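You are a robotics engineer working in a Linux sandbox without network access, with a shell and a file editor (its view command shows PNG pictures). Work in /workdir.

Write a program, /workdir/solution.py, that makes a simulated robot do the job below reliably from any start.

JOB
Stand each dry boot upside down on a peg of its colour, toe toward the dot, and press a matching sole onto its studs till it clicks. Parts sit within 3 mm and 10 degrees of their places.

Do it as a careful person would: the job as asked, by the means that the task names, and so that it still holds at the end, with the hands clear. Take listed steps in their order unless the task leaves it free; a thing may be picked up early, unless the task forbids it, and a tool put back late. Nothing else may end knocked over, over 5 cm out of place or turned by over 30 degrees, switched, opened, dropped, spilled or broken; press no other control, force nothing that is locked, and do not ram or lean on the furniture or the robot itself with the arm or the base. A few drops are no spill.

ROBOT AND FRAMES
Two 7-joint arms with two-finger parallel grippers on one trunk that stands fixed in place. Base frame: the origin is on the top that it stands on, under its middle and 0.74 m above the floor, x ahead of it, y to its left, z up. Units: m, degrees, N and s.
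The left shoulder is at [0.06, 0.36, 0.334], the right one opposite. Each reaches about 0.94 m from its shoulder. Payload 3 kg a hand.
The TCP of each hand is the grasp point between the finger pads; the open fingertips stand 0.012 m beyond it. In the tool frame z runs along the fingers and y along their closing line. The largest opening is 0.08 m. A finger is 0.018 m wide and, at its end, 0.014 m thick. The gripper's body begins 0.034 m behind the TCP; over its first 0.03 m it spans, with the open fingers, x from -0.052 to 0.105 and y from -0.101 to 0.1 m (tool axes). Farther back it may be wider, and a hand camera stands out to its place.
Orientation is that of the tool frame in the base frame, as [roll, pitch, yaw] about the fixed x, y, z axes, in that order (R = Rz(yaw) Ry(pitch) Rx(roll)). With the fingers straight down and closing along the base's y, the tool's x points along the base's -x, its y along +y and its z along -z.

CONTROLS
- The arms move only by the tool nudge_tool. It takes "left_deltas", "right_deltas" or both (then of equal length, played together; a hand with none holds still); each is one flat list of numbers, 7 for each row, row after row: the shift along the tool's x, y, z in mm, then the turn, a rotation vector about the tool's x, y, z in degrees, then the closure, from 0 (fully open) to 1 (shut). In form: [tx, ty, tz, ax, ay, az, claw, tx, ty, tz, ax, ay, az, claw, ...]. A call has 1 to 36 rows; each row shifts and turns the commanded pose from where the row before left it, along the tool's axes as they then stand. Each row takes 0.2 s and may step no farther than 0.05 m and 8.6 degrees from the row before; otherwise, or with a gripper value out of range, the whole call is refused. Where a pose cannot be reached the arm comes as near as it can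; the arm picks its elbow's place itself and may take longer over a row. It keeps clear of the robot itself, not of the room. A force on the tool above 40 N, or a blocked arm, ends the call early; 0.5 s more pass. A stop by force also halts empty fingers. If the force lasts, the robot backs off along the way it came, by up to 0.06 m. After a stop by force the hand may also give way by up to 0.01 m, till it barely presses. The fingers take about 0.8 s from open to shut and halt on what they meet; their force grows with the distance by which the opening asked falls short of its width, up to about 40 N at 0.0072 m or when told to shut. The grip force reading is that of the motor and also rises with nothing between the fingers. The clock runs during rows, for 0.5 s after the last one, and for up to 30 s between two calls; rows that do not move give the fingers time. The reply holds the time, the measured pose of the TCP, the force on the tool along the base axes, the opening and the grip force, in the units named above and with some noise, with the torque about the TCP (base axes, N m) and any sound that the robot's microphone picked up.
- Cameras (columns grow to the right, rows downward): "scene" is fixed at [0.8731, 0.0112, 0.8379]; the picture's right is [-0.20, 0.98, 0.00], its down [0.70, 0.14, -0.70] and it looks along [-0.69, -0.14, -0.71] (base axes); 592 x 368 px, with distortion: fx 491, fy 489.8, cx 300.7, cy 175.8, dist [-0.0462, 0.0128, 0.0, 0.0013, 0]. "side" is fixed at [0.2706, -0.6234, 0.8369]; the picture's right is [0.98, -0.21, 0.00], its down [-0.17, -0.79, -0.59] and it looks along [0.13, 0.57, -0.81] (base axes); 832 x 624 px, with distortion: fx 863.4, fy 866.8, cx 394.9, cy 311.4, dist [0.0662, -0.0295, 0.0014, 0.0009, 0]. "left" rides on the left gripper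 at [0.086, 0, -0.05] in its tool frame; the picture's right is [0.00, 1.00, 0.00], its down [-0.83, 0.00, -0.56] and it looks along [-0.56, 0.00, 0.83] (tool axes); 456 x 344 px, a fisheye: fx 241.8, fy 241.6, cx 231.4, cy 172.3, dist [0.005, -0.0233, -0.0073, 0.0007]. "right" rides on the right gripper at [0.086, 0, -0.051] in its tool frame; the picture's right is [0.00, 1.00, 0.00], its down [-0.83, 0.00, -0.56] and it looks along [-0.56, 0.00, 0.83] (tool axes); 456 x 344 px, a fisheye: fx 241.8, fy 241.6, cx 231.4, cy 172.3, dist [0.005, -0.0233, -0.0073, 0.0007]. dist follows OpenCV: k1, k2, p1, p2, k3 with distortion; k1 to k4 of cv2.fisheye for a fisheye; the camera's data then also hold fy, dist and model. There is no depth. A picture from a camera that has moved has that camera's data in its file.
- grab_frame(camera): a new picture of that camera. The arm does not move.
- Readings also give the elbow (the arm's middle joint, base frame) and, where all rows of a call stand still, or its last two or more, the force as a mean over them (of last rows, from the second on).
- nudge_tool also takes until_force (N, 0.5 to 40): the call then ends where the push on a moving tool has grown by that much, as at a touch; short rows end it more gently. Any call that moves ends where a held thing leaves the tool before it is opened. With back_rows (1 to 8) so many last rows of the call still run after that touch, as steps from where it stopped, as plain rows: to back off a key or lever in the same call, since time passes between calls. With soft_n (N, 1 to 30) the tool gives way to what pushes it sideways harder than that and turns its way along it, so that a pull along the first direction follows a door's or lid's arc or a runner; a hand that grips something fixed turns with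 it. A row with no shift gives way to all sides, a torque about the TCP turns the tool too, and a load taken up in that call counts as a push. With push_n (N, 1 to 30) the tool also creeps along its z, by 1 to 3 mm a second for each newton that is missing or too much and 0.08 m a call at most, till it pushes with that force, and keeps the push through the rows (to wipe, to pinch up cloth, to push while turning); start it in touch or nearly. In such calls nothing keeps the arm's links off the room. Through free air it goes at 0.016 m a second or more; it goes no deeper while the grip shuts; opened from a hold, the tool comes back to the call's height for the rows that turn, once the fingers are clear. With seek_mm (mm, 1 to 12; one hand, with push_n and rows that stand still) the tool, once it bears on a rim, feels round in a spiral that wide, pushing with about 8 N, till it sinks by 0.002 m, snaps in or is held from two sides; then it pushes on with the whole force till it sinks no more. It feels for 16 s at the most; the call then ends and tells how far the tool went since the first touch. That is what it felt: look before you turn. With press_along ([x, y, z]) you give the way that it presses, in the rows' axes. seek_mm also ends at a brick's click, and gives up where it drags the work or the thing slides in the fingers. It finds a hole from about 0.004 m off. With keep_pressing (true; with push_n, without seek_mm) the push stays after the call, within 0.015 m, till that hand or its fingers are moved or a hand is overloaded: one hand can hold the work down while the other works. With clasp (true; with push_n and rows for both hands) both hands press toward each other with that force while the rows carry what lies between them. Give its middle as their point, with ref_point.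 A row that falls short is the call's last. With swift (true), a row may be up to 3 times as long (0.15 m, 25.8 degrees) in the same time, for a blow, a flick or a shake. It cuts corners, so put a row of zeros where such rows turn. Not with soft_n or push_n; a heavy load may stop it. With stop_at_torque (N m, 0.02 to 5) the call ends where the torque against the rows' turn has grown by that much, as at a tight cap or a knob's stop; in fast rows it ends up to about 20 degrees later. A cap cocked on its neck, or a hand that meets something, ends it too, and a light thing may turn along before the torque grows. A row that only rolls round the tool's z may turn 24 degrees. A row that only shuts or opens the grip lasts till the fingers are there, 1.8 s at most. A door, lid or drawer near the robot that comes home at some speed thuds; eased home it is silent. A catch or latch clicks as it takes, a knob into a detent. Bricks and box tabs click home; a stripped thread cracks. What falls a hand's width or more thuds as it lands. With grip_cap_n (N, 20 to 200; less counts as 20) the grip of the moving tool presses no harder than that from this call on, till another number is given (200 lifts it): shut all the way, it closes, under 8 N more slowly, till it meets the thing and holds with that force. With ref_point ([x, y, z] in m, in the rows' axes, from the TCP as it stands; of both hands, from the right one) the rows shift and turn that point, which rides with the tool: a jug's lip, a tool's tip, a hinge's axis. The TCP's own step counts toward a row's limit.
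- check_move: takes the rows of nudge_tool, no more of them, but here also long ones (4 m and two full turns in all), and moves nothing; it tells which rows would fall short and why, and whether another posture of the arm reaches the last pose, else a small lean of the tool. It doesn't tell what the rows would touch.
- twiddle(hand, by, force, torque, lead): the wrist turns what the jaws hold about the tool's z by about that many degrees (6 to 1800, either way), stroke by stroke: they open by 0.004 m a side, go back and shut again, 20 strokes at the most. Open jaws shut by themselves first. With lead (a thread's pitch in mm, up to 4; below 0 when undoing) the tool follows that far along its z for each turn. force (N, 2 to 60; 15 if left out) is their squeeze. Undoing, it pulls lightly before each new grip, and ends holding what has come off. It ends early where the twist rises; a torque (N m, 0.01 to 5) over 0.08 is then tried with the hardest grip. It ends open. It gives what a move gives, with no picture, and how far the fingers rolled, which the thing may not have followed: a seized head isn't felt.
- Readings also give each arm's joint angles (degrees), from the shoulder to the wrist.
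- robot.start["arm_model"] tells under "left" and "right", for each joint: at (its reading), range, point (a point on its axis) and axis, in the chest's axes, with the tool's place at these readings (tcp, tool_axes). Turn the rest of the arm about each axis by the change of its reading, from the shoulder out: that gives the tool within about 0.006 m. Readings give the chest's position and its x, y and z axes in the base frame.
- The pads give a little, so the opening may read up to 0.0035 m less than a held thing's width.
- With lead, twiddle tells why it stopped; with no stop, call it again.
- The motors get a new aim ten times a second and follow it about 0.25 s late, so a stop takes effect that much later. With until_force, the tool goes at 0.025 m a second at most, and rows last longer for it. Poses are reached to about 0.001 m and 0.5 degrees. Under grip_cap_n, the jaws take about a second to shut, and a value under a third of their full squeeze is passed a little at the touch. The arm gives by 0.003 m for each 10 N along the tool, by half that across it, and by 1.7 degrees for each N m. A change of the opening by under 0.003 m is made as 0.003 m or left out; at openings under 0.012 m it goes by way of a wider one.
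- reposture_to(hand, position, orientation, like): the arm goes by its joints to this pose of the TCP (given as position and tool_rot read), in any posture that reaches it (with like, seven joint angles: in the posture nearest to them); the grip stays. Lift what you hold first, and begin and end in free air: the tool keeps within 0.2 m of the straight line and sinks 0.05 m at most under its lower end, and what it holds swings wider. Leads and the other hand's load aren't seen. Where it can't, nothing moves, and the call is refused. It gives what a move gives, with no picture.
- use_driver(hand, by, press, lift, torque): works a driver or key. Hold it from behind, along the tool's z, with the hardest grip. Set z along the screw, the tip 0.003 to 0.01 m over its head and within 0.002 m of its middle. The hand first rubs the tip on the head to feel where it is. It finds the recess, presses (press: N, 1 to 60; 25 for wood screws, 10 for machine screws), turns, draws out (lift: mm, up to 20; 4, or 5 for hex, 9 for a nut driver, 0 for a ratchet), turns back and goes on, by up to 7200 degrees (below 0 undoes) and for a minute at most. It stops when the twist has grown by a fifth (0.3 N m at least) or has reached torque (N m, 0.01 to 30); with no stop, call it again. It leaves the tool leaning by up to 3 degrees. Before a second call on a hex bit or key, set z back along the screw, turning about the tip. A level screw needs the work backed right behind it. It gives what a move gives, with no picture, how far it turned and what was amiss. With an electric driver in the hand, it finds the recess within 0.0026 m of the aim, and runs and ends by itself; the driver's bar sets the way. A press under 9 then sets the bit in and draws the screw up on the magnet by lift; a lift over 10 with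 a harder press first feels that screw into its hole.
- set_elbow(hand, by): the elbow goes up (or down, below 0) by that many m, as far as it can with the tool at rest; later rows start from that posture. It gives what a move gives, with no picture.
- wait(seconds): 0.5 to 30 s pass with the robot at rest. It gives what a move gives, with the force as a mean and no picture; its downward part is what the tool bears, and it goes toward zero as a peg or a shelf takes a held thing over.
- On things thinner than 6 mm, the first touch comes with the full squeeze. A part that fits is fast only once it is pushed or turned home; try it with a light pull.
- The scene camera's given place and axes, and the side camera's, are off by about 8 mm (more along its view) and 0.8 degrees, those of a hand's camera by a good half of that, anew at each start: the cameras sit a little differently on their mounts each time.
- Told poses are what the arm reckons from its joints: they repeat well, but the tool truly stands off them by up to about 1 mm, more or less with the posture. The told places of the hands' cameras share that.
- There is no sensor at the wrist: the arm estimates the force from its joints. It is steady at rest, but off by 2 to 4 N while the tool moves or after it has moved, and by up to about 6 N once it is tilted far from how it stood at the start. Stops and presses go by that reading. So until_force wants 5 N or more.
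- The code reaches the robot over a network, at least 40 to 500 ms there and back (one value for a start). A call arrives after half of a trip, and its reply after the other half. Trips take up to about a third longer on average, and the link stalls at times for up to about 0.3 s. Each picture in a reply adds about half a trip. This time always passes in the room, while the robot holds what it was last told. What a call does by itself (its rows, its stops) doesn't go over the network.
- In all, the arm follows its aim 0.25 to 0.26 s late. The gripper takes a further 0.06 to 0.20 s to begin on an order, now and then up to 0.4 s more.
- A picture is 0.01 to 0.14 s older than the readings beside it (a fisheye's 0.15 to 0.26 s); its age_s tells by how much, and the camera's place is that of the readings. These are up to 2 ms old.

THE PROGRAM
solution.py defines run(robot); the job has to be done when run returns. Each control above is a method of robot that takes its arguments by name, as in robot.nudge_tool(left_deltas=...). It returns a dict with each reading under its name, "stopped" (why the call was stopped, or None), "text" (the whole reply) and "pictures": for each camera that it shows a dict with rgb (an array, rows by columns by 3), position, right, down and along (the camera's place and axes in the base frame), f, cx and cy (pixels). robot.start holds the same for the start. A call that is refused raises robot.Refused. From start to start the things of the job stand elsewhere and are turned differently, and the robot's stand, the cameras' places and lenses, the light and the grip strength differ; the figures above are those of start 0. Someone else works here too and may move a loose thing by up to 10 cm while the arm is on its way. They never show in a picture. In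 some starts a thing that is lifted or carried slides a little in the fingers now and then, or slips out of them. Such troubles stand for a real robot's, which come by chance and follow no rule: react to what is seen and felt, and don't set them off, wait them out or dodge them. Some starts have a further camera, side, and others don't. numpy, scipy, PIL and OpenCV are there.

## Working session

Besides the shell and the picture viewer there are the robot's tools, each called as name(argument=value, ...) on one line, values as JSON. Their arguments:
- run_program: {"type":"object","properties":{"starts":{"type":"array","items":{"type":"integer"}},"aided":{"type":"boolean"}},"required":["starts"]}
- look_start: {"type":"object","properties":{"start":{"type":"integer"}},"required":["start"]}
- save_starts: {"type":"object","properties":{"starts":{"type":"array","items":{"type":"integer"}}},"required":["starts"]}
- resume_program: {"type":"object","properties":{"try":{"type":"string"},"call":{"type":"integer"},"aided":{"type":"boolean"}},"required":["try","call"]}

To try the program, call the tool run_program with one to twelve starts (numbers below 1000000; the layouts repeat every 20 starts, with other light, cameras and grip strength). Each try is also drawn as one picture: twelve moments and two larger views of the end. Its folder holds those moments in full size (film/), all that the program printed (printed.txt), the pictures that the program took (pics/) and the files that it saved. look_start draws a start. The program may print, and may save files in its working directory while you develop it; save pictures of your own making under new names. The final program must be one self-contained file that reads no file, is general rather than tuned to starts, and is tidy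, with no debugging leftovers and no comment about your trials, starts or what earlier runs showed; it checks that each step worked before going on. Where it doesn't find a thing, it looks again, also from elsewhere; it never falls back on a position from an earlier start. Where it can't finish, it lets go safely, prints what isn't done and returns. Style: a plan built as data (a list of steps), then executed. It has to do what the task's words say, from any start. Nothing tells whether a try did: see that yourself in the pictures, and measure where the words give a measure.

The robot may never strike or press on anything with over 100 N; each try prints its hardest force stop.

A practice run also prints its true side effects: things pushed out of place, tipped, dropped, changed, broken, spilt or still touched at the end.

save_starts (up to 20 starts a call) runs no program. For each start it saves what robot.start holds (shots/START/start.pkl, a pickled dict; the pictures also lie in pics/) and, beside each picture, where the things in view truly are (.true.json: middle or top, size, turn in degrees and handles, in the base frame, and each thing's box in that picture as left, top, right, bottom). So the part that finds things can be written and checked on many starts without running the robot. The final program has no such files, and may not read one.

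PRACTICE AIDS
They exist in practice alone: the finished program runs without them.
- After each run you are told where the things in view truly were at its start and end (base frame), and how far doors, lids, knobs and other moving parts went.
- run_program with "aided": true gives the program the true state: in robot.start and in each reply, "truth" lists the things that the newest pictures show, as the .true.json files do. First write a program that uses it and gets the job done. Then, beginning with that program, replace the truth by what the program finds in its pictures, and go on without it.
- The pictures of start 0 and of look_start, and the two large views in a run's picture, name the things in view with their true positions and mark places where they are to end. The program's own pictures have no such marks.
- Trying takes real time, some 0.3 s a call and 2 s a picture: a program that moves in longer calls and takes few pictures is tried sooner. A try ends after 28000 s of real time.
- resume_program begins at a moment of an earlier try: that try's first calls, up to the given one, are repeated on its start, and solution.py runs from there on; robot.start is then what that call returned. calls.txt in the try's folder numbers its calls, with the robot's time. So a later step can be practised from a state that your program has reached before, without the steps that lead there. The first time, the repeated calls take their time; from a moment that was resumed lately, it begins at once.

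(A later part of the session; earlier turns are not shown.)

```bash
cd /workdir/dev; cat p8_parts.py p9_grip.py
```

```text
# ---------------------------------------------------------------- finding the loose parts

LIKELY, SURE = 0.3, 0.5
NEAR, VIEW_PLAY = 0.035, 0.0006


def nearest_views(views, room, point, count=3):
    """The views, nearest first, in which nothing hides a place."""
    around = point + 0.008 * np.vstack([np.eye(3), -np.eye(3)])
    views = [view for view in views if view.sees(around).all() and room.is_open(point, view.eye)]
    return sorted(views, key=lambda view: np.linalg.norm(view.eye - point))[:count]


def sightings(kind, views, room):
    """Places with a spot of about the part's colour and size, the plainest first."""
    plan = ground_plan(views, kind.colour, 0.016 if kind.is_boot else 0.009)
    spots = cv2.GaussianBlur(plan, (0, 0), 3.5) - cv2.GaussianBlur(plan, (0, 0), 11)
    peaks = np.argwhere((spots == cv2.dilate(spots, np.ones((17, 17)))) & (spots > 0.1))
    places = [np.r_[peak * PLAN_GRAIN + PLAN_CORNER, 0] for peak in sorted(peaks, key=lambda peak: -spots[tuple(peak)])]
    places = [place + (room.support(place) + 0.008) * Z for place in places]
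    return [place for place in places if room.fixed_distance(place) > 0 and np.hypot(place[0] - 0.06, abs(place[1]) - 0.36) > 0.08]


def spread_at_rest(pose, across, height, tilt, yaw):
    """A prior's spread in the part's axes, from that in the room's."""
    upward = pose[2, :3] ** 2
    return np.r_[across + (height - across) * upward, tilt + (yaw - tilt) * upward]


def standing_out(kind, pose, views):
    """How much more the part's outline holds of its colour than a band round it does, on the whole and anywhere."""
    values = []
    for view in views:
        mask, likeness = kind.silhouette(pose, view), view.likeness(kind.colour)
        away = cv2.distanceTransform(1 - mask, cv2.DIST_L2, 3)
        inside = likeness[mask * view.free > 0]
        band = likeness[(away > 2.5) & (away < 3 + 0.005 / view.pixel_size(pose[:3, 3])) & (view.free > 0)]
        if len(band) and len(inside):
            values.append(inside.mean() - (band.mean() + np.percentile(band, 93)) / 2)
    return np.mean(values) if values else 0.0


def resting_poses(kind, place, views, room):
    """For each way in which a part can lie or lean near a place, the two poses that best cover its colour."""
    likenesses = [view.likeness(kind.colour).astype(np.float32) for view in views]
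    shifts, yaws = np.mgrid[-3:4, -3:4, 0:1].reshape(3, -1).T * 0.003, np.arange(0, 360, 15)
    rests = [(rest, room.support(place)) for rest in kind.rests]
    if not kind.is_boot:
        lowest = min(room.support(place + 0.02 * way) for way in (X, -X, Y, -Y))
        rests += [(turn(axis, lean), lowest) for axis in (X, Y) for lean in (22, -22)]
    for rest, level in rests:
        middle = np.r_[place[:2], level - kind.lowest(frame(rest, -rest @ kind.middle))]
        rots = turn(Z, yaws) @ rest
        points = ((kind.filling - kind.middle) @ rots.transpose(0, 2, 1))[:, None] + (middle + shifts)[:, None]
        score = sum(sample(likeness, view.project(points.reshape(-1, len(kind.filling), 3))).mean(1)
                    for view, likeness in zip(views, likenesses)).reshape(len(yaws), -1)
        best = score.max(1).argmax()
        far = np.abs((yaws - yaws[best] + 180) % 360 - 180) > 80
        for index in (best, (score.max(1) * far).argmax()):
            yield frame(rots[index], middle + shifts[score[index].argmax()] - rots[index] @ kind.middle)


def identify(kind, place, views, room):
    """The pose of a part that rests near a place, from trying every way it can lie, and how well it fits."""
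    def fitted(start, across, yaw, reach):
        pose, quality = fit(kind, start, spread_at_rest(start, across, 3, 8, yaw), views, reach, VIEW_PLAY)
        on_edge = not kind.is_boot and abs(pose[2, 2]) < 0.7
        return pose, quality * (0.8 if on_edge else 1)

    found = [fitted(start, 6, 15, 0.005) for start in resting_poses(kind, place, views, room)]
    found += [fitted(start, 3, 8, 0.004) for start in likes(kind, max(found, key=lambda option: option[1])[0])]
    pose, quality = max(found, key=lambda option: option[1])
    return pose, quality * ramp(standing_out(kind, pose, views), 0.1, 0.4)


def likes(kind, pose):
    """A pose, and those in which a sole has nearly the same outline."""
    if kind.is_boot:
        return [pose]
    middle = frame(pos=0.0036 * Z)
    return [pose] + [pose @ middle @ frame(turn(axis, 180)) @ inverse(middle) for axis in (X, Y, Z)]


def laid_flat(kind, pose, room):
    """The pose set down on the top beneath it, if it is all but there."""
    middle = carry(pose, kind.middle)
    level = room.support(middle)
    if not kind.is_boot and pose[2, 2] > math.cos(math.radians(9)) and abs(pose[2, 3] - level) < 0.003:
        return frame(turn(Z, heading(pose[:3, 0])), np.r_[pose[:2, 3], level])
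    sunk = level - kind.lowest(pose)
    return shifted(pose, sunk * Z) if 0 < sunk < 0.003 else pose


def lying(kind, views, room):
    """The parts of a kind that lie about and are not yet known."""
    def unexplained():
        return [view.without(room.at_pegs() + room.loose(kind)) for view in views]

    for place in sightings(kind, unexplained(), room)[:5]:
        seen = nearest_views(unexplained(), room, place)
        if seen:
            pose, quality = identify(kind, place, seen, room)
            yield Part(kind, laid_flat(kind, pose, room), quality)


def caught(kind, views, room):
    """The parts of a kind that hang at a peg without having been put there."""
    for peg in range(4):
        place = room.place_for(kind, peg)
        seen = nearest_views(views, room, place[:3, 3] + 0.012 * Z, 2)
        if seen and sum(part.peg == peg for part in room.parts) == (0 if kind.is_boot else 1):
            starts = [place @ frame(turn(Z, yaw)) for yaw in range(0, 360, 20)] if kind.is_boot else [shifted(place, STUD * Z)]
            start = max(starts, key=lambda start: standing_out(kind, start, seen))
            if standing_out(kind, start, seen) > 0.2:
                pose, quality = fit(kind, start, (4, 4, 4, 10, 10, 15), seen, 0.006)
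                yield Part(kind, pose, quality * ramp(standing_out(kind, pose, seen), 0.1, 0.4))


def take_stock(room, views, doubted=None):
    """Bring the list of loose parts up to date; a doubted one and its like close by are measured anew."""
    for part in room.loose():
        seen = nearest_views(views, room, part.middle, 2)
        again = doubted and part.kind is doubted.kind and np.linalg.norm(part.middle - doubted.middle) < NEAR
        if again or seen and standing_out(part.kind, part.pose, seen) < 0.1:
            room.parts.remove(part)
    for kind in KINDS:
        for part in itertools.chain(caught(kind, views, room), lying(kind, views, room)):
            known = [old.middle for old in room.parts if old.kind is kind]
            if part.quality > LIKELY and all(np.linalg.norm(part.middle - middle) > 0.012 for middle in known):
                room.parts.append(part)


# ---------------------------------------------------------------- grips, and which hand uses which

Grip = collections.namedtuple("Grip", "pose width cost")
Pick = collections.namedtuple("Pick", "merit hand grip joints")
Drag = collections.namedtuple("Drag", "merit hand tool shift joints")


def final_grip(kind):
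    """The grip by the sides in which a part goes onto its place, the camera behind the heel."""
    if kind.is_boot:
        return Grip(frame(turn(Z, 180), [kind.joints.mean(), 0, -0.001]), kind.width, 0)
    return Grip(frame(DOWN, [-0.001, 0, 0.0135]), kind.width, 0)


@functools.lru_cache(None)
def all_grips(kind):
    """Grips from every side, as the tool's pose in the part's frame."""
    if kind.is_boot:
        shaft, foot = 1.42 * kind.width * Z, kind.joints.mean() * X + 0.005 * Z
        closings = [(X, shaft, kind.width + 0.0015, 0), (Y, shaft, kind.width, 5), (Y, foot, kind.width, 5),
                    (X, foot, 1.96 * kind.width, 25), (Z, (kind.height - STUD) / 2 * Z, kind.height + STUD, 50)]
        depths = (0.0045, 0.008)
    else:
        closings = [(Y, 0.0036 * Z, kind.width, 0), (X, 0.0036 * Z, kind.length, 20)]
        depths = (0.003, 0.007, 0.0099, 0.0115)
    grips = []
    for (axis, middle, width, cost), sign, angle in itertools.product(closings, (1, -1), range(0, 360, 15)):
        along = turn(axis, angle) @ np.roll(axis, 1)
        rot = np.c_[np.cross(sign * axis, along), sign * axis, along]
        for depth, aside in itertools.product(depths, (0, 0.005, -0.005)):
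            pose = frame(rot, middle - rot @ [aside, 0, depth])
            outline = carry_balls(pose, np.vstack([hand_outline(width + 2 * PLAY), finger_balls(width + 0.003)]))
            if (kind.distance(outline[:, :3]) - outline[:, 3]).min() > 0.0003:
                grips.append(Grip(pose, width, cost + 1500 * abs(aside) + 2e5 * (depth - 0.004) ** 2))
    return grips


@functools.lru_cache(None)
def giving_grips(kind):
    """The grips that leave room for the other hand to take the part by its final grip."""
    final = final_grip(kind)
    taker = np.vstack([carry_balls(backed(final.pose, back), hand_outline(final.width + 3 * PLAY)) for back in (0, 0.02)])
    grips = []
    for grip in all_grips(kind):
        giver = carry_balls(grip.pose, hand_outline(grip.width + 2 * PLAY))
        room = (ball_distance(giver[:, :3], taker) - giver[:, 3]).min()
        body = (ball_distance(giver[:BODY, :3], taker) - HAND_BALLS[:, 3]).min()
        if room > 0.002 and body > 0.006:
            grips.append(grip._replace(cost=grip.cost + 1500 * max(0.018 - body, 0)))
    return grips


def above(tool, back=0.05):
    """From a grip's pose, the pose at which the camera and not the fingers stands over the part."""
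    return tool @ frame(pos=[-0.068, 0, -back])


def plan_picks(hands, part, grips, count=1, beside=None):
    """The best ways to take a part up by one of the grips, as many for each hand as asked."""
    tools = np.array([part.pose @ grip.pose for grip in grips])
    costs = np.array([grip.cost for grip in grips]) + 0.4 * np.degrees(np.arccos(np.clip(-tools[:, 2, 2], -1, 1)))
    picks = []
    for hand in hands:
        body, found, tried = hand.planner_alone(HAND_BALLS, [part, beside]), [], set()
        for width in {grip.width for grip in grips}:
            planner = hand.planner_alone(hand_outline(width + 2 * PLAY), [part, beside])
            chosen = np.flatnonzero([grip.width == width for grip in grips] & (tools[:, 2, 2] < -0.6))
            if len(chosen):
                room = np.min([planner.hand_clearance(backed(tools[chosen], back)) for back in (0, 0.01, 0.02, 0.04)], 0)
                tight = 2000 * np.maximum(0.008 - body.hand_clearance(tools[chosen]), 0)
                found += [(costs[index] + more, index, planner) for index, more in zip(chosen[room > 0.0006], tight[room > 0.0006])]
        own = []
        for cost, index, planner in sorted(found, key=lambda option: option[:2]):
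            way = tuple(np.round(tools[index, :3, :3].ravel(), 2))
            if way in tried or sum(pick.merit > BEST_MERIT - cost for pick in own) >= count:
                continue
            tried.add(way)
            reached = planner.follow([backed(tools[index], 0.04), tools[index], shifted(tools[index], 0.06 * Z)])
            if reached:
                own.append(Pick(reached[0] - cost, hand, grips[index], reached[1][0]))
        picks += sorted(own, key=lambda pick: -pick.merit)[:count]
    return sorted(picks, key=lambda pick: -pick.merit)


def plan_peg(hand, kind, pegs):
    """The merit and number of the peg that a hand serves best with a part in its final grip, or None."""
    room, grip, found = hand.cell.room, final_grip(kind), []
    for peg in pegs:
        tool = room.place_for(kind, peg) @ grip.pose
        planner = hand.planner_alone(hand_outline(grip.width), [part for part in room.parts if part.peg == peg])
        reached = planner.follow([backed(tool, 0.06), tool])
        if reached and planner.follow([above(tool, 0.06)]):
            found.append((reached[0], peg))
    return max(found, default=None)


def plan_meeting(giver, kind, hold, width):
    """Where a part that one hand holds can be handed over: its pose there and both arms' joint angles, or None."""
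    taker, grip, mat = giver.other, final_grip(kind), giver.cell.room.mat
    to_giver, to_taker = -hold[2, :3], -grip.pose[:3, 2]
    across = unit(to_giver - to_taker) * giver.side
    upward = unit(to_giver + to_taker + 0.01 * np.cross(across, X + Y + Z))
    upward = unit(upward - (upward @ across) * across)
    level = np.array([np.cross(across, upward), across, upward])
    rolls = (0, 20, -20) if to_giver @ to_taker > -0.8 else range(0, 360, 45)
    best = None
    for (forward, height), roll, yaw in itertools.product(((0.05, 0.15), (0.09, 0.19), (0.15, 0.2)), rolls, (0, 25, -25)):
        pose = frame(turn(Z, yaw) @ turn(Y, roll) @ level, [mat[0, 3] + forward, mat[1, 3] / 2, height])
        giving, taking = pose @ inverse(hold), pose @ grip.pose
        planner = giver.planner_alone(hand_outline(width, (kind, hold)))
        gives = planner.hand_clearance(giving) > 0.015 and planner.follow([giving, backed(giving, 0.06)])
        if not gives:
            continue
        planner = taker.planner(hand_outline(grip.width + 3 * PLAY), giver.outline(gives[1][0], hand_outline(width)))
        takes = planner.follow([backed(taking, 0.05), taking])
        if takes and (best is None or min(gives[0], takes[0]) - 100 * forward > best[0]):
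            best = min(gives[0], takes[0]) - 100 * forward, pose, gives[1][0], takes[1][0]
            if best[0] > GOOD_MERIT:
                break
    return best and best[1:]


def plan_fetch(cell, part, pegs, least=FAIR_MERIT):
    """How to get a part into its final grip from where it lies: the pick, whether it is then handed over, and the peg."""
    kind, found = part.kind, []
    at_peg = {hand: plan_peg(hand, kind, pegs) for hand in cell.hands}
    if kind.is_boot or part.pose[2, 2] > 0.999:
        for pick in plan_picks([hand for hand in cell.hands if at_peg[hand]], part, [final_grip(kind)]):
            found.append((min(pick.merit, at_peg[pick.hand][0]), pick, False, at_peg[pick.hand][1]))
    if all(option[0] < least for option in found) and (kind.is_boot or part.pose[2, 2] < 0.5):
        for pick in plan_picks([hand for hand in cell.hands if at_peg[hand.other]], part, giving_grips(kind)):
            found.append((min(pick.merit, at_peg[pick.hand.other][0]), pick, True, at_peg[pick.hand.other][1]))
    for merit, pick, handed, peg in sorted(found, key=lambda option: -option[0]):
        if merit >= least and (not handed or plan_meeting(pick.hand, kind, inverse(pick.grip.pose), pick.grip.width)):
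            return pick, handed, peg
    return None


def plan_put_down(hand, kind, hold, width, pegs=(), lean=0):
    """A free place on the mat for a held part, if possible one from which it can be fetched.

    Returns the tool's pose there and the joint angles over it, or None. With a lean the tool stands more upright
    by so many degrees than it would with the part lying flat."""
    cell, room = hand.cell, hand.cell.room
    spots = [carry(room.mat, [x, y, 0]) for x in (0.055, 0.0, -0.055) for y in np.arange(-0.21, 0.22, 0.035)]
    spots = [spot for spot in spots if room.clearance(np.r_[spot + 0.04 * Z, 0.0][None]) > 0.031
             and ball_distance(spot, room.outline(room.loose())) > 0.045]
    spots.sort(key=lambda spot: np.linalg.norm(spot[:2] - [0.4, 0.04 * hand.side]))
    rest = max(kind.rests, key=lambda rest: -(rest @ hold[2, :3])[2])
    rest = turn(unit(np.cross(rest @ hold[2, :3], -Z)), lean) @ rest
    planner, found = hand.planner_alone(hand_outline(width + 2 * PLAY)), []
    for spot, yaw in itertools.product(spots[:8], range(0, 360, 45)):
        pose = frame(turn(Z, yaw) @ rest, spot - turn(Z, yaw) @ rest @ kind.middle)
        pose = shifted(pose, (MAT_TOP - kind.lowest(pose)) * Z)
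        tool = pose @ inverse(hold)
        tool = shifted(tool, np.clip(0.001 - planner.hand_clearance(tool), 0, 0.004 + 0.0002 * lean) * Z)
        reached = planner.follow([shifted(tool, 0.06 * Z), tool, backed(tool, 0.04)], hand.joints)
        if reached:
            found.append((reached[0], pose, tool, reached[1][0]))
    found.sort(key=lambda option: -option[0])
    best, ease = found[0] if found else None, 0
    for option in found[:30] if pegs and not lean else ():
        plan = plan_fetch(cell, Part(kind, option[1]), pegs)
        if plan and plan[0].merit > ease:
            best, ease = option, plan[0].merit
            if ease > GOOD_MERIT:
                break
    return best and best[2:]


@functools.lru_cache(None)
def fingertip_poses():
    """Poses of a shut hand, upright or leaning, whose lowest fingertip edge lies at the origin."""
    leans = [np.eye(3)] + [turn(turn(Z, way) @ X, lean) for lean in (8, 16, 24, 32) for way in range(0, 360, 45)]
    poses = []
    for lean, yaw in itertools.product(leans, range(0, 360, 10)):
        rot = lean @ turn(Z, yaw) @ DOWN
        tips = finger_balls(0)[:, :3] @ rot.T
        poses.append(frame(rot, 0.002 * Z - tips[tips[:, 2] < tips[:, 2].min() + 0.0005].mean(0)))
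    return np.array(poses)


def plan_drag(cell, part, least=0):
    """How a fingertip can draw a sole that lies flat to a place where its grip has at least some merit, or None."""
    room, kind, level = cell.room, part.kind, cell.room.support(part.middle)
    if kind.is_boot or abs(part.pose[2, 2]) < 0.98:
        return None
    tools = np.vstack([shifted(fingertip_poses(), carry(part.pose, share * kind.length * X) * [1, 1, 0] + (level + 0.007) * Z)
                       for share in (-0.35, 0, 0.35)])
    whole, body = (cell.hands[0].planner_alone(own, [part]).hand_clearance for own in (hand_outline(0), HAND_BALLS))
    tools, found = tools[np.minimum(whole(tools), whole(backed(tools, 0.04))) > 0.001], []
    for length, way in itertools.product((0.04, 0.07, 0.1), range(0, 360, 30) if len(tools) else ()):
        shift = length * turn(Z, way) @ X
        steps = np.linspace(0, 1, 9)[:, None] * shift
        swept = carry_balls(np.array([shifted(part.pose, step + 0.003 * Z) for step in steps[1:]]), kind.balls)
        end = part.middle + 1.3 * shift
        if (room.clearance(swept, [part], [hand.arm.column for hand in cell.hands]).min() < 0.002
                or abs(room.support(end) - level) > 0.002 or end[0] < min(0.09, part.middle[0]) - 0.001):
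            continue
        free = np.min([body(shifted(tools, step)) for step in [*steps, shift + 0.03 * Z]], 0)
        drags = []
        for hand, index in itertools.product(cell.hands, np.argsort(0.005 * tools[:, 2, 2] - free)[:5]):
            tool = tools[index]
            path = [backed(tool, 0.04)] + [shifted(tool, step) for step in (0 * shift, shift / 2, shift, shift + 0.04 * Z)]
            reached = hand.planner_alone(hand_outline(0), [part]).follow(path)
            if reached:
                drags.append(Drag(reached[0] + 3000 * min(free[index], 0.012), hand, tool, shift, reached[1][0]))
        if drags:
            picks = plan_picks(cell.hands, Part(kind, shifted(part.pose, shift)), all_grips(kind), beside=part)
            ease = min(picks[0].merit, GOOD_MERIT) if picks else 100 * np.mean(body(shifted(fingertip_poses(), end)) > 0)
            drag = max(drags, key=lambda drag: drag.merit)
            if ease > least:
                found.append((ease + 0.3 * drag.merit - 50 * length, drag))
    return max(found, key=lambda option: option[0])[1] if found else None
```

```bash
cd /workdir/dev; sed -n 1,290p p10_job.py
```

```text
# ---------------------------------------------------------------- looking

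ALL_ROUND = ((180, 62, 0.2), (120, 86, 0.17), (70, 64, 0.18), (0, 88, 0.16), (0, 62, 0.19), (-60, 75, 0.17))
FROM_THE_FRONT = ((180, 58, 0.22), (140, 62, 0.22), (90, 80, 0.22))


def overview(cell):
    """Pictures of the whole table from both hands, each time from other places."""
    swing, views = (0, 40, -40)[cell.overviews % 3], []
    cell.overviews += 1
    for hand in cell.hands:
        if not hand.part and hand.opening < 0.07:
            hand.open(WIDEST)
        for x, y, azimuth, elevation in ((0.42, 0.25, 130, 70), (0.20, 0.25, 180, 50), (0.25, 0.04, 180, 60), (0.25, 0.0, 70, 65)):
            views += hand.view([viewpoint(np.array([x, y * hand.side, 0]), 0.34, (azimuth + swing + more) * -hand.side, elevation)
                                for more in (0, 25, -25, 50, -50)])
    return views


def block_views(hand, ways):
    middle = hand.cell.room.block[:3, 3]
    return [view for azimuth, elevation, distance in ways for view in hand.view(
        [viewpoint(middle, distance + back, (azimuth + more) * -hand.side, elevation)
         for back in (0, 0.05) for more in (0, 20, -20, 40, -40)])]


def set_up(cell):
    """Find the mat and the block, fit each camera's mount on the block's marks, and find the parts."""
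    room = cell.room
    room.block = None
    views = overview(cell)
    for hand in cell.hands:
        balance(hand.camera, [view for view in views if view.camera is hand.camera])
    room.mat, guesses = find_mat(views), rough_blocks(views)
    room.block, blocks = guesses[0], []
    for hand in cell.hands[::-1]:
        close, fits = block_views(hand, ALL_ROUND), []
        for guess in guesses:
            hand.camera.mount = hand.camera.told_mount
            block, shares = fit_marks(guess, close, camera=hand.camera)
            fits.append((shares.mean(), block, hand.camera.mount))
        share, block, hand.camera.mount = max(fits, key=lambda option: option[0])
        TRACE("cal", hand.name, len(close), round(share, 2), block[:3, 3] * 1000)
        if share < 0.6 or len(close) < 4:
            raise Trouble(f"the {hand.name} camera did not see the block's marks well")
        guesses, room.colours = [block], peg_colours(block, close)
        blocks.append(block)
        views += close
    room.block = frame(blocks[1][:3, :3], np.r_[(blocks[0][:2, 3] + blocks[1][:2, 3]) / 2, BLOCK_TOP])
    room.mat = find_mat(views)
    take_stock(room, views)


def track_block(room, views):
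    """Follow the block by the marks that no part hides; tells how well each of them was seen."""
    block, shares = fit_marks(room.block, [view.without(room.at_pegs()) for view in views], yaw_spread=2.0)
    TRACE("marks", shares.round(2), (block[:3, 3] - room.block[:3, 3]) * 1000, round(heading(block[:3, 0]), 1))
    if shares.sum() > 0.8:
        room.move_block(block)
    return shares


def measure(room, part, views):
    """Measure a part at its peg; tells how far (m, degrees) it is off its place."""
    place, peg = room.place_for(part.kind, part.peg), room.peg(part.peg)
    pose, quality = fit(part.kind, place, (2, 2, 2, 4, 4, 6), views)
    if quality < SURE:
        starts = [peg @ frame(turn(Z, yaw)) @ inverse(peg) @ place for yaw in (15, -15, 30, -30)]
        turned = max((fit(part.kind, start, (2, 2, 2, 4, 4, 6), views) for start in starts), key=lambda option: option[1])
        pose, quality = turned if turned[1] > quality + 0.1 else (pose, quality)
    TRACE("in place", part.kind.name, round(quality, 2), untwist(inverse(place) @ pose) * [1000, 1000, 1000, 57.3, 57.3, 57.3])
    if quality < 0.35:
        return math.inf, math.inf
    part.pose = pose
    return gap(place, pose)


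def is_in_place(room, part, views):
    return np.all(np.less(measure(room, part, views), (0.004, 8)))


def find_block_again(cell):
    """Search the table for the block, and count the boots that no longer stand well on it as loose."""
    room = cell.room
    views = overview(cell)
    guesses = sorted(rough_blocks(views), key=lambda guess: gap(guess, room.block)[1])
    room.move_block(guesses[0])
    close = block_views(min(cell.hands, key=lambda hand: bool(hand.part)), FROM_THE_FRONT)
    block, shares = max((fit_marks(guess, close) for guess in guesses), key=lambda option: option[1].sum())
    TRACE("block again", shares, block[:3, 3] * 1000)
    if shares.sum() < 1.5:
        raise Moved("the block's marks were not seen")
    room.move_block(block)
    room.mat = find_mat(views + close)
    for part in room.tops():
        if part.kind.is_boot and not is_in_place(room, part, close):
            room.parts.remove(part)
    take_stock(room, views + close)


def inspect(cell, place):
    """Two close pictures of a place from different sides, by the hand that gets at it best."""
    def sight(pose):
        return unit(carry(pose, CAMERA_IN_TOOL) - place)

    poses = [viewpoint(place, distance, azimuth, elevation)
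             for distance in (0.15, 0.2, 0.25) for elevation in (60, 78, 45, 100) for azimuth in range(0, 360, 30)]
    poses, views = [pose for pose in poses if cell.room.is_open(place, carry(pose, CAMERA_IN_TOOL))], []
    for _ in range(4):
        options = [(hand.best_view(poses, dislike=0.7), hand) for hand in cell.hands]
        options = [option for option in options if option[0]]
        if not options:
            break
        (_, taken, _), hand = max(options, key=lambda option: option[0][0])
        if hand.opening < 0.02:
            hand.open(0.04)
        views += hand.view([taken])
        if len(nearest_views(views, cell.room, place)) > 1:
            break
        poses = [pose for pose in poses if sight(pose) @ sight(taken) < math.cos(math.radians(22))]
    return views


def locate(cell, kind):
    """A loose part of a kind, just seen from close by; those that were tried in vain come last."""
    room = cell.room

    def is_near(part, places, distance=NEAR):
        return sum(np.linalg.norm(part.middle - place) < distance for place in places)

    def promise(part):
        return part.quality - np.linalg.norm(part.middle - room.mat[:3, 3]) - 0.3 * is_near(part, cell.tried, 0.02)

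    for search, enough in enumerate((0.65, 0.6, 0.55, 0.5)):
        if search:
            take_stock(room, overview(cell))
        visited = []
        for _ in range(4):
            guess = max((part for part in room.loose(kind) if not is_near(part, visited)), key=promise, default=None)
            if guess is None:
                break
            visited.append(guess.middle)
            take_stock(room, inspect(cell, guess.middle), guess)
            there = sorted((part for part in room.loose(kind) if is_near(part, visited[-1:])), key=lambda part: -part.quality)
            room.parts = [part for part in room.parts if part not in there[1:] or part.quality > enough]
            if there and there[0].quality > enough:
                cell.tried.append(there[0].middle)
                return there[0]
            TRACE("not at", kind.name, guess.middle, there and round(there[0].quality, 2))
    raise Missing(f"no loose {kind.name} was found")


# ---------------------------------------------------------------- taking up, handing over, putting down


def pick_up(pick, part):
    """Take a last look at a part, grip it and lift it."""
    hand, grip, kind = pick.hand, pick.grip, part.kind
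    hand.other.park()
    hand.open(grip.width + 2 * PLAY)
    tool = part.pose @ grip.pose
    top = hand.planner().follow([above(tool)], pick.joints)
    views = hand.view([above(tool)], pick.joints) if top and np.abs(top[1][0] - pick.joints).max() < 60 else []
    hand.go(backed(tool, 0.04), pick.joints)
    views.append(hand.look())
    flat = not kind.is_boot and part.pose[2, 2] > 0.9999
    spread = spread_at_rest(part.pose, 2, 0.7, 0.1 if flat else 2, 4)
    pose, quality = fit(kind, part.pose, spread, views)
    stays = gap(pose, fit(kind, pose, spread, views[-1:])[0])[0] < 0.002 and standing_out(kind, pose, views[-1:]) > 0.15
    TRACE("pick", len(views), round(quality, 2), round(standing_out(kind, pose, views[-1:]), 2), untwist(inverse(part.pose) @ pose) * [1000, 1000, 1000, 57.3, 57.3, 57.3])
    if quality < 0.4 or not stays or gap(pose, part.pose)[0] > 0.005:
        raise Trouble(f"the {kind.name} does not lie as it did")
    part.pose, tool = pose, pose @ grip.pose
    turned, better = (pose, 0) if kind.is_boot else fit(kind, likes(kind, pose)[3], spread, views)
    TRACE("turned", round(better, 2))
    if better > quality + 0.03:
        part.pose, grip = turned, grip._replace(pose=inverse(turned) @ tool)
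    sunk = np.clip(0.0008 - hand.planner(skip=[part]).hand_clearance(tool), 0, 0.0015)
    hand.settle(backed(tool, 0.012), 0.001)
    hand.settle(shifted(tool, sunk * Z), 0.0005, 0.006)
    hand.take(part, grip)
    hand.move(shifted(hand.pose, 0.06 * Z), 0.012)
    check_hold(hand, hand.look())


def check_hold(hand, view):
    """See how the part lies in the fingers, and take note if it has slid; a part that has slid far is a trouble."""
    kind, before = hand.part.kind, view.tool @ hand.hold
    closing = hand.hold[1, :3] ** 2
    spread = np.r_[2 - 1.7 * closing, 1.5 + 4.5 * closing]
    pose, quality = fit(kind, before, spread, [view])
    TRACE("hold", hand.name, kind.name, round(quality, 2), untwist(inverse(before) @ pose) * [1000, 1000, 1000, 57.3, 57.3, 57.3])
    if quality > SURE and np.all(np.less(gap(before, pose), (0.0017, 3.5) if kind.is_boot else (0.0007, 1.2))):
        return
    starts = [view.tool @ frame(turn(Y, tilt)) @ hand.hold for tilt in (0, 12, -12, 25, -25)]
    pose, quality = max((fit(kind, start, 2.5 * spread, [view], 0.007) for start in starts), key=lambda option: option[1])
    pose, quality = fit(kind, pose, spread, [view])
    TRACE("SLID", round(quality, 2), untwist(inverse(before) @ pose) * [1000, 1000, 1000, 57.3, 57.3, 57.3])
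    if quality > LIKELY:
        hand.hold = inverse(view.tool) @ pose
    if quality < 0.4 or np.any(np.greater(gap(hand.hold, inverse(hand.grip.pose)), (0.006, 12))):
        raise Trouble(f"the {kind.name} has slid in the {hand.name} hand")


def hand_over(giver):
    """Pass the held part to the other hand, which takes it by its final grip."""
    taker, part = giver.other, giver.part
    kind, grip = part.kind, final_grip(part.kind)
    meeting = plan_meeting(giver, kind, giver.hold, giver.grip_width)
    if not meeting:
        raise Trouble("no place was found to hand the part over")
    pose, giver_joints, taker_joints = meeting
    giver.go(pose @ inverse(giver.hold), giver_joints)
    taker.open(grip.width + 3 * PLAY)
    check_hold(giver, giver.look())
    part.pose = giver.pose @ giver.hold
    views, planner = [], taker.planner()
    for tool in (above(part.pose @ grip.pose, 0.07), backed(part.pose @ grip.pose, 0.05)):
        reached = planner.follow([tool], taker_joints, pull=3)
        if reached:
            taker.go(tool, reached[1][0])
            views.append(taker.look())
    before = part.pose
    part.pose, quality = fit(kind, part.pose, (3, 3, 3, 5, 5, 5), views)
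    TRACE("meet", len(views), round(quality, 2), untwist(inverse(before) @ part.pose) * [1000, 1000, 1000, 57.3, 57.3, 57.3], before[:3, 3])
    if quality < 0.38 or not reached:
        raise Trouble(f"the {kind.name} was not seen well in the {giver.name} hand")
    taker.settle(backed(part.pose @ grip.pose, 0.02), 0.001)
    taker.settle(part.pose @ grip.pose, 0.0006, 0.006)
    taker.take(part, grip)
    giver.release()
    giver.move(backed(giver.pose, 0.06), 0.012)
    check_hold(taker, taker.look())


def put_down(hand, pegs=()):
    """Lay the held part on a free place of the mat; a place at which it touches too early counts as taken."""
    kind, tries = hand.part.kind, 3
    hand.other.park()
    while True:
        plans = (plan_put_down(hand, kind, hand.hold, hand.grip_width, pegs, lean) for lean in (0, 12, 25, 40))
        found = next(filter(None, plans), None)
        if not found:
            raise Trouble(f"no place was found for the {kind.name}")
        (tool, joints), tries = found, tries - 1
        hand.go(shifted(tool, 0.06 * Z), joints)
        lower(hand, tool)
        TRACE("put down", kind.name, tool[:3, 3], (hand.pose - tool)[:3, 3] * 1000)
        if hand.pose[2, 3] < tool[2, 3] + 0.005 or not tries:
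            return let_go(hand)
        hand.move(shifted(tool, 0.06 * Z), 0.012)
        hand.cell.room.parts.append(Part(kind, tool @ hand.hold, 0))


def lower(hand, tool):
    """Lower the hand to a pose, or till it touches."""
    if not hand.move(shifted(tool, 0.008 * Z), 0.005, until_force=8):
        hand.move(tool, 0.002, until_force=6)


def let_go(hand):
    hand.cell.room.parts.append(hand.release())
    hand.move(backed(hand.pose, 0.04), 0.012)


def draw_out(drag, part):
    """Press a fingertip on a sole and draw it along the table."""
    hand, rows = drag.hand, math.ceil(np.linalg.norm(drag.shift) / 0.004)
    pressing = dict(push_n=7, press_along=(-drag.tool[2, :3]).tolist())
    hand.other.park()
    hand.shut(200)
    hand.go(backed(drag.tool, 0.04), drag.joints)
    hand.settle(shifted(drag.tool, 0.008 * Z), 0.001, 0.006)
    if not hand.order(STILL, **pressing):
        hand.order([np.r_[1000 * drag.shift @ drag.tool[:3, :3] / rows, 0, 0, 0]] * rows, until_force=20, **pressing)
    part.pose = shifted(part.pose, (hand.pose - drag.tool)[:3, 3] * [1, 1, 0])
    hand.move(shifted(hand.pose, 0.04 * Z), 0.008)


def bring_out(cell, part, pegs):
    """Lay a part that lies awkwardly onto the mat, or first draw it out of a place too tight for a grip."""
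    picks = plan_picks(cell.hands, part, all_grips(part.kind), 3)
    pick = next((pick for pick in picks if plan_put_down(pick.hand, part.kind, inverse(pick.grip.pose), pick.grip.width)), None)
    drag = None if pick and pick.merit > FAIR_MERIT - 5 else plan_drag(cell, part, pick.merit + 8 if pick else 0)
    TRACE("bring out", pick and (pick.hand.name, round(pick.merit), round(pick.grip.cost), pick.grip.width), drag and (drag.hand.name, round(drag.merit), drag.shift))
    if drag:
        draw_out(drag, part)
    elif pick:
        pick_up(pick, part)
        put_down(pick.hand, pegs)
```

```bash
cd /workdir/dev; sed -n 291,548p p10_job.py; cat build.sh spy.py devrun.py
```

```text
    else:
        raise Trouble(f"neither hand gets at the {part.kind.name}")


def fetch(cell, kind, pegs):
    """Get a loose part into a hand that can bring it to one of the pegs; returns that hand and peg."""
    if any(hand.part for hand in cell.hands):
        raise Trouble("a hand is not free")
    for least in [FAIR_MERIT] * 3 + [0] * 3:
        part = locate(cell, kind)
        plan = plan_fetch(cell, part, pegs, least)
        TRACE("plan", kind.name, round(part.quality, 2), part.middle, part.pose[2, :3], plan and (plan[0].hand.name, round(plan[0].merit), round(plan[0].grip.cost), plan[1:]))
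        if not plan:
            bring_out(cell, part, pegs)
            continue
        pick, handed, peg = plan
        hand = pick.hand.other if handed else pick.hand
        pick_up(pick, part)
        if handed:
            hand_over(pick.hand)
        if kind.is_boot or not handed and np.allclose(hand.grip.pose, final_grip(kind).pose):
            return hand, peg
        put_down(hand, pegs)
    raise Trouble(f"the {kind.name} could not be brought into a good grip")


# ---------------------------------------------------------------- the job's steps

STILL = [np.zeros(6)] * 8


def views_at_peg(hand, place, height):
    """Pictures from right over a peg and from the pose at which the held part hovers over its place."""
    hover = shifted(place, height * Z) @ inverse(hand.hold)
    reached = hand.planner_alone().follow([hover, shifted(hover, -0.01 * Z)], hand.joints, pull=0.05)
    if not reached:
        raise NoWay(f"the {hand.name} hand does not get to the peg")
    hand.other.park()
    views = hand.view([above(hover, 0), above(hover, 0.03)], reached[1][0])
    hand.go(hover, reached[1][0])
    views.append(hand.look())
    check_hold(hand, views[-1])
    return views


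def lower_onto_peg(hand, peg):
    """Lower the held boot over a peg; tells whether it went down to its seat."""
    room, kind = hand.cell.room, hand.part.kind
    views = views_at_peg(hand, room.place_for(kind, peg), 0.06)
    if track_block(room, views)[peg::4].sum() < 0.8:
        raise Moved("the block is not where it was")
    place = room.place_for(kind, peg)
    seat, entry = place @ inverse(hand.hold), PEG_TOP + kind.height - place[2, 3]
    hand.settle(shifted(seat, (entry + 0.005) * Z), 0.0004)
    hand.move(shifted(seat, -0.004 * Z), 0.002, until_force=6)
    TRACE("boot down", ((hand.pose[:3, 3] - seat[:3, 3]) * 1000), hand.reading("contact_force"))
    for feeling in ({}, {"seek_mm": 4}):
        if hand.pose[2, 3] > seat[2, 3] + 0.004:
            hand.order(STILL, push_n=8, **feeling)
            TRACE("BOOT PUSH", feeling, ((hand.pose[:3, 3] - seat[:3, 3]) * 1000), hand.reading("contact_force"))
    if hand.pose[2, 3] < seat[2, 3] + 0.005:
        hand.move(shifted(hand.pose, 0.001 * Z))
        return True
    hand.move(shifted(hand.pose, 0.04 * Z), 0.006)
    return False


def leave_peg(hand, peg):
    """Let go of a part that sits at its peg, draw the hand back, and tell whether the part is in its place."""
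    room, part = hand.cell.room, hand.release(0.0035)
    part.peg = peg
    room.parts.append(part)
    hand.move(shifted(hand.pose, 0.045 * Z), 0.008)
    views = [hand.look()] + hand.view([above(hand.pose, 0.01)], hand.joints)
    track_block(room, views)
    return is_in_place(room, part, views)


def stand_boot(cell, colour, count):
    """See to it that so many boots of a colour stand on their pegs."""
    room, kind = cell.room, BOOT_FOR[colour]
    while len(room.mounted(kind)) < count:
        hand, peg = fetch(cell, kind, [peg for peg in range(4) if room.colours[peg] == colour and peg not in room.mounted(kind)])
        if not any(lower_onto_peg(hand, peg) for _ in range(3)):
            raise Trouble(f"the {kind.name} does not go onto its peg")
        if not leave_peg(hand, peg):
            raise Moved(f"the {kind.name} does not stand on its peg")


def find_studs(boot, view):
    """The middles of a standing boot's two studs, from a picture taken over them; None if they are not seen."""
    likeness, studs = 1 - view.likeness(boot.kind.colour), []
    for x in boot.kind.joints:
        centre = carry(boot.pose, [x, 0, -STUD / 2])
        for reach in (0.002, 0.001):
            rim = view.on_level(view.disc_edges(likeness, centre, 0.002, reach), centre[2])
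            if len(rim) < 14:
                return None
            circle = least_squares(lambda c: np.linalg.norm(1000 * (rim - centre)[:, :2] - c[:2], axis=1) - c[2],
                                   [0, 0, 2], loss="cauchy", f_scale=0.2).x
            centre = centre + np.r_[circle[:2], 0] / 1000
        studs.append(centre)
    TRACE("studs", *(carry(inverse(boot.pose), studs)[:, :2] * 1000))
    span = np.linalg.norm(studs[1] - studs[0]) - np.ptp(boot.kind.joints)
    return studs if abs(span) < 0.001 else None


def set_on_studs(hand, boot):
    """Set the held sole on a boot's studs and press; tells whether it clicked."""
    cell, room, kind = hand.cell, hand.cell.room, hand.part.kind
    place = room.place_for(kind, boot.peg)
    views = views_at_peg(hand, place, 0.035)
    track_block(room, views)
    if not is_in_place(room, boot, views):
        raise Moved(f"the {boot.kind.name} is not where it was")
    studs = find_studs(boot, views[0]) or carry(boot.pose, np.outer(boot.kind.joints, X) - STUD / 2 * Z)
    rot = turn(Z, heading(studs[1] - studs[0]))
    middle = np.r_[np.mean(studs, 0)[:2], place[2, 3]]
    seat = frame(rot, middle - rot @ (kind.joints.mean() * X)) @ inverse(hand.hold)

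    def on_top():
        return hand.pose[2, 3] > seat[2, 3] + 0.8 * STUD

    hand.settle(shifted(seat, (STUD + 0.008) * Z), 0.001)
    hand.settle(shifted(seat, (STUD + 0.002) * Z), 0.00025)
    cell.clicked = False
    hand.order(STILL, push_n=7)
    TRACE("touch", ((hand.pose[:3, 3] - seat[:3, 3]) * 1000), hand.reading("contact_force"))
    if on_top():
        hand.order(STILL, push_n=12, seek_mm=3)
        TRACE("SEEK", ((hand.pose[:3, 3] - seat[:3, 3]) * 1000), hand.reading("contact_force"))
    for force in (13, 19, 25, 30, 30):
        if cell.clicked or on_top():
            break
        hand.order(STILL, push_n=force)
    TRACE("push", force, cell.clicked, ((hand.pose[:3, 3] - seat[:3, 3]) * 1000), hand.reading("contact_force"))
    if not cell.clicked:
        hand.move(shifted(seat, 0.035 * Z), 0.005)
    return cell.clicked


def press_sole(cell, colour, count):
    """See to it that so many boots of a colour have their soles."""
    room, kind = cell.room, SOLE_FOR[colour]
    stand_boot(cell, colour, count)
    while len(room.mounted(kind)) < count:
        boots = room.mounted(BOOT_FOR[colour])
        hand, peg = fetch(cell, kind, [peg for peg in boots if peg not in room.mounted(kind)])
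        if not any(set_on_studs(hand, boots[peg]) for _ in range(3)):
            raise Trouble(f"the {kind.name} does not click onto its boot")
        hand.move(shifted(room.place_for(kind, peg), 0.0005 * Z) @ inverse(hand.hold), 0.002)
        leave_peg(hand, peg)


def set_right(cell, sole):
    """Grip a sole that sits askew with its boot, turn it to its place and press it down."""
    room, grip = cell.room, final_grip(sole.kind)
    boot = room.mounted(BOOT_FOR[room.colours[sole.peg]])[sole.peg]
    picks = plan_picks(cell.hands, sole, [grip], beside=boot)
    if not picks:
        raise Trouble(f"neither hand gets at the {sole.kind.name} on its boot")
    hand, tool = picks[0].hand, sole.pose @ grip.pose
    hand.other.park()
    hand.open(grip.width + 2 * PLAY)
    hand.go(backed(tool, 0.04), picks[0].joints)
    hand.settle(tool, 0.0005, 0.006)
    hand.take(sole, grip)
    seat = room.place_for(sole.kind, sole.peg) @ inverse(hand.hold)
    hand.move(shifted(seat, 0.001 * Z), 0.002, until_force=12)
    hand.order(STILL, push_n=25)
    hand.move(shifted(seat, 0.0005 * Z), 0.002)
    boot.pose = room.place_for(boot.kind, boot.peg)
    leave_peg(hand, sole.peg)


def check_work(cell):
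    """Look the finished boots over, and set right those that have been turned."""
    room = cell.room
    views = block_views(cell.hands[0], FROM_THE_FRONT)
    if len(views) < 2:
        views += block_views(cell.hands[1], FROM_THE_FRONT)
    if track_block(room, views).sum() < 0.8:
        raise Moved("the block is not where it was")
    off = [part for part in room.tops() if not is_in_place(room, part, views)]
    for part in off:
        if not part.kind.is_boot and measure(room, part, views)[0] < 0.012:
            set_right(cell, part)
    if off:
        raise Trouble("not in place: " + ", ".join(part.kind.name for part in off))


def clear_hands(cell):
    """Lay down what the hands hold, and bring both arms out of the way."""
    with contextlib.suppress(Trouble):
        recover(cell)
    for hand in cell.hands:
        if hand.part:
            lower(hand, shifted(hand.pose, -hand.part.kind.lowest(hand.pose @ hand.hold) * Z))
            let_go(hand)
    for hand in cell.hands:
        hand.park()


def recover(cell, moved=False):
    """Draw the hands back from what they are near, find the block if it was moved, and lay down what they hold."""
    for hand in cell.hands:
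        here, behind = hand.planner().hand_clearance(np.array([hand.pose, backed(hand.pose, 0.04)]))
        if here < min(0.015, behind):
            hand.move(backed(hand.pose, 0.04), 0.008)
    if moved:
        find_block_again(cell)
    for hand in cell.hands:
        if hand.part:
            put_down(hand)


Step = collections.namedtuple("Step", "name action arguments")

SET_UP = Step("find the block and the parts", set_up, ())
PLAN = [Step(f"stand {colour} boot {count} on its peg", stand_boot, (colour, count))
        for colour in ("pink", "blue") for count in (1, 2)]
PLAN += [Step(f"press a sole onto {colour} boot {count}", press_sole, (colour, count))
         for colour in ("pink", "blue") for count in (1, 2)]
PLAN += [Step("check the work", check_work, ()), Step("clear the hands", clear_hands, ())]
SETBACKS = Trouble, ValueError, cv2.error


def carry_out(cell, step):
    """Try a step a few times, making ready again after each trouble; tells whether it got done."""
    for hand in cell.hands:
        hand.shunned.clear()
    for _ in range(5):
        try:
            step.action(cell, *step.arguments)
            return True
        except SETBACKS as trouble:
            print(f"{step.name}: {trouble}")
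            if isinstance(trouble, Missing):
                break
            moved = isinstance(trouble, Moved)
        try:
            recover(cell, moved)
        except SETBACKS as trouble:
            print(f"while making ready again: {trouble}")
    return False


def run(robot):
    cell = Cell(robot)
    undone = [SET_UP] + PLAN
    if carry_out(cell, SET_UP):
        for _ in range(2):
            undone = [step for step in PLAN if not carry_out(cell, step)]
            if not undone:
                break
    print("not done: " + "; ".join(step.name for step in undone) if undone else "all done")


cd /workdir/dev; cat p1_geom.py p2_arm.py p3_see.py p4_fit.py p5_room.py p6_hand.py p7_find.py p8_parts.py p9_grip.py p10_job.py spy.py devrun.py > ../solution.py; python3 -m pyflakes ../solution.py 2>/dev/null; python3 -c "exec(open('/workdir/solution.py').read())"
import pickle, time, builtins, traceback
np.set_printoptions(precision=4, suppress=True, linewidth=200)
OUT = open('trace.txt', 'w') if __name__ != '__main__' else None
def print(*a):
    builtins.print(*a, file=OUT, flush=True)
class Spy:
    def __init__(s, robot):
        s.r = robot; s.start = robot.start; s.Refused = robot.Refused; s.log = []; s.last = robot.start; s.tag = ''; s.times = {}; s.n = 0; s.calls = []
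    def __getattr__(s, name):
        def call(**kw):
            t0 = time.time()
            try: r = getattr(s.r, name)(**kw)
            except s.r.Refused as e:
                s.calls.append((name, kw, None))
                if 'hand' in kw: print('   @refused', kw['hand'], np.round(s.last[kw['hand'] + '_joint angles']).astype(int), np.round(kw['like']).astype(int), np.round(kw['position'], 3))
                else: print('   @refused', e)
                raise
            s.n += 1
            s.times.setdefault(name, []).append(time.time() - t0)
            s.calls.append((name, kw, {k: v for k, v in r.items() if k not in ('pictures', 'text')}))
            if name == 'grab_frame':
                cam = kw['camera']; d = dict(r['pictures'][cam]); d.update(cam=cam, tag=s.tag, truth=r.get('truth'), t=s.last['t'])
                for h in HANDS:
                    d[h + '_pose'] = frame(Rotation.from_euler('xyz', s.last[h + '_tool_rot'], degrees=True).as_matrix(), s.last[h + '_position'])
                    d[h + '_opening'] = s.last[h + '_opening']; d[h + '_q'] = np.array(s.last[h + '_joint angles'])
                d['state'] = dict(block=CELL.room.block, mat=CELL.room.mat, colours=CELL.room.colours, parts=[(p.kind.colour, p.pose, p.peg, p.quality) for p in CELL.room.parts],
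                                  cams=[(h.camera.mount, h.camera.white) for h in CELL.hands], held=[h.part and (h.part.kind.colour, h.hold) for h in CELL.hands])
                s.log.append(d)
            elif name != 'check_move':
                s.last = r
                if r['stopped'] and kw.get('until_force') != 6 or r.get('heard') not in (None, 'snap'): print('   @', r['t'], 'call', s.n, name, r['stopped'], r.get('heard'))
            return r
        return call
    def save(s):
        st = {k: v for k, v in s.start.items() if k != 'text'}
        pickle.dump(dict(start=st, log=s.log, calls=s.calls), open('log.pkl', 'wb'))
        print('times', {k: (len(v), round(sum(v) / len(v), 2)) for k, v in s.times.items()}, 'cpu', round(time.process_time()))
SPY = CELL = None
def TRACE(*a):
    print(' ', round(SPY.last['t']), len(SPY.log), *[np.round(x, 3 if np.abs(x).max() < 1.01 and len(x) == 3 else 2 if np.abs(x).max() < 1.01 else 1) if isinstance(x, np.ndarray) else x for x in a])
_run = run
_init = Cell.__init__
def _cell(self, robot):
    global CELL
    _init(self, robot); CELL = self
Cell.__init__ = _cell
def run(robot):
    global SPY
    SPY = Spy(robot)
    try: _run(SPY)
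    finally: SPY.save()
```

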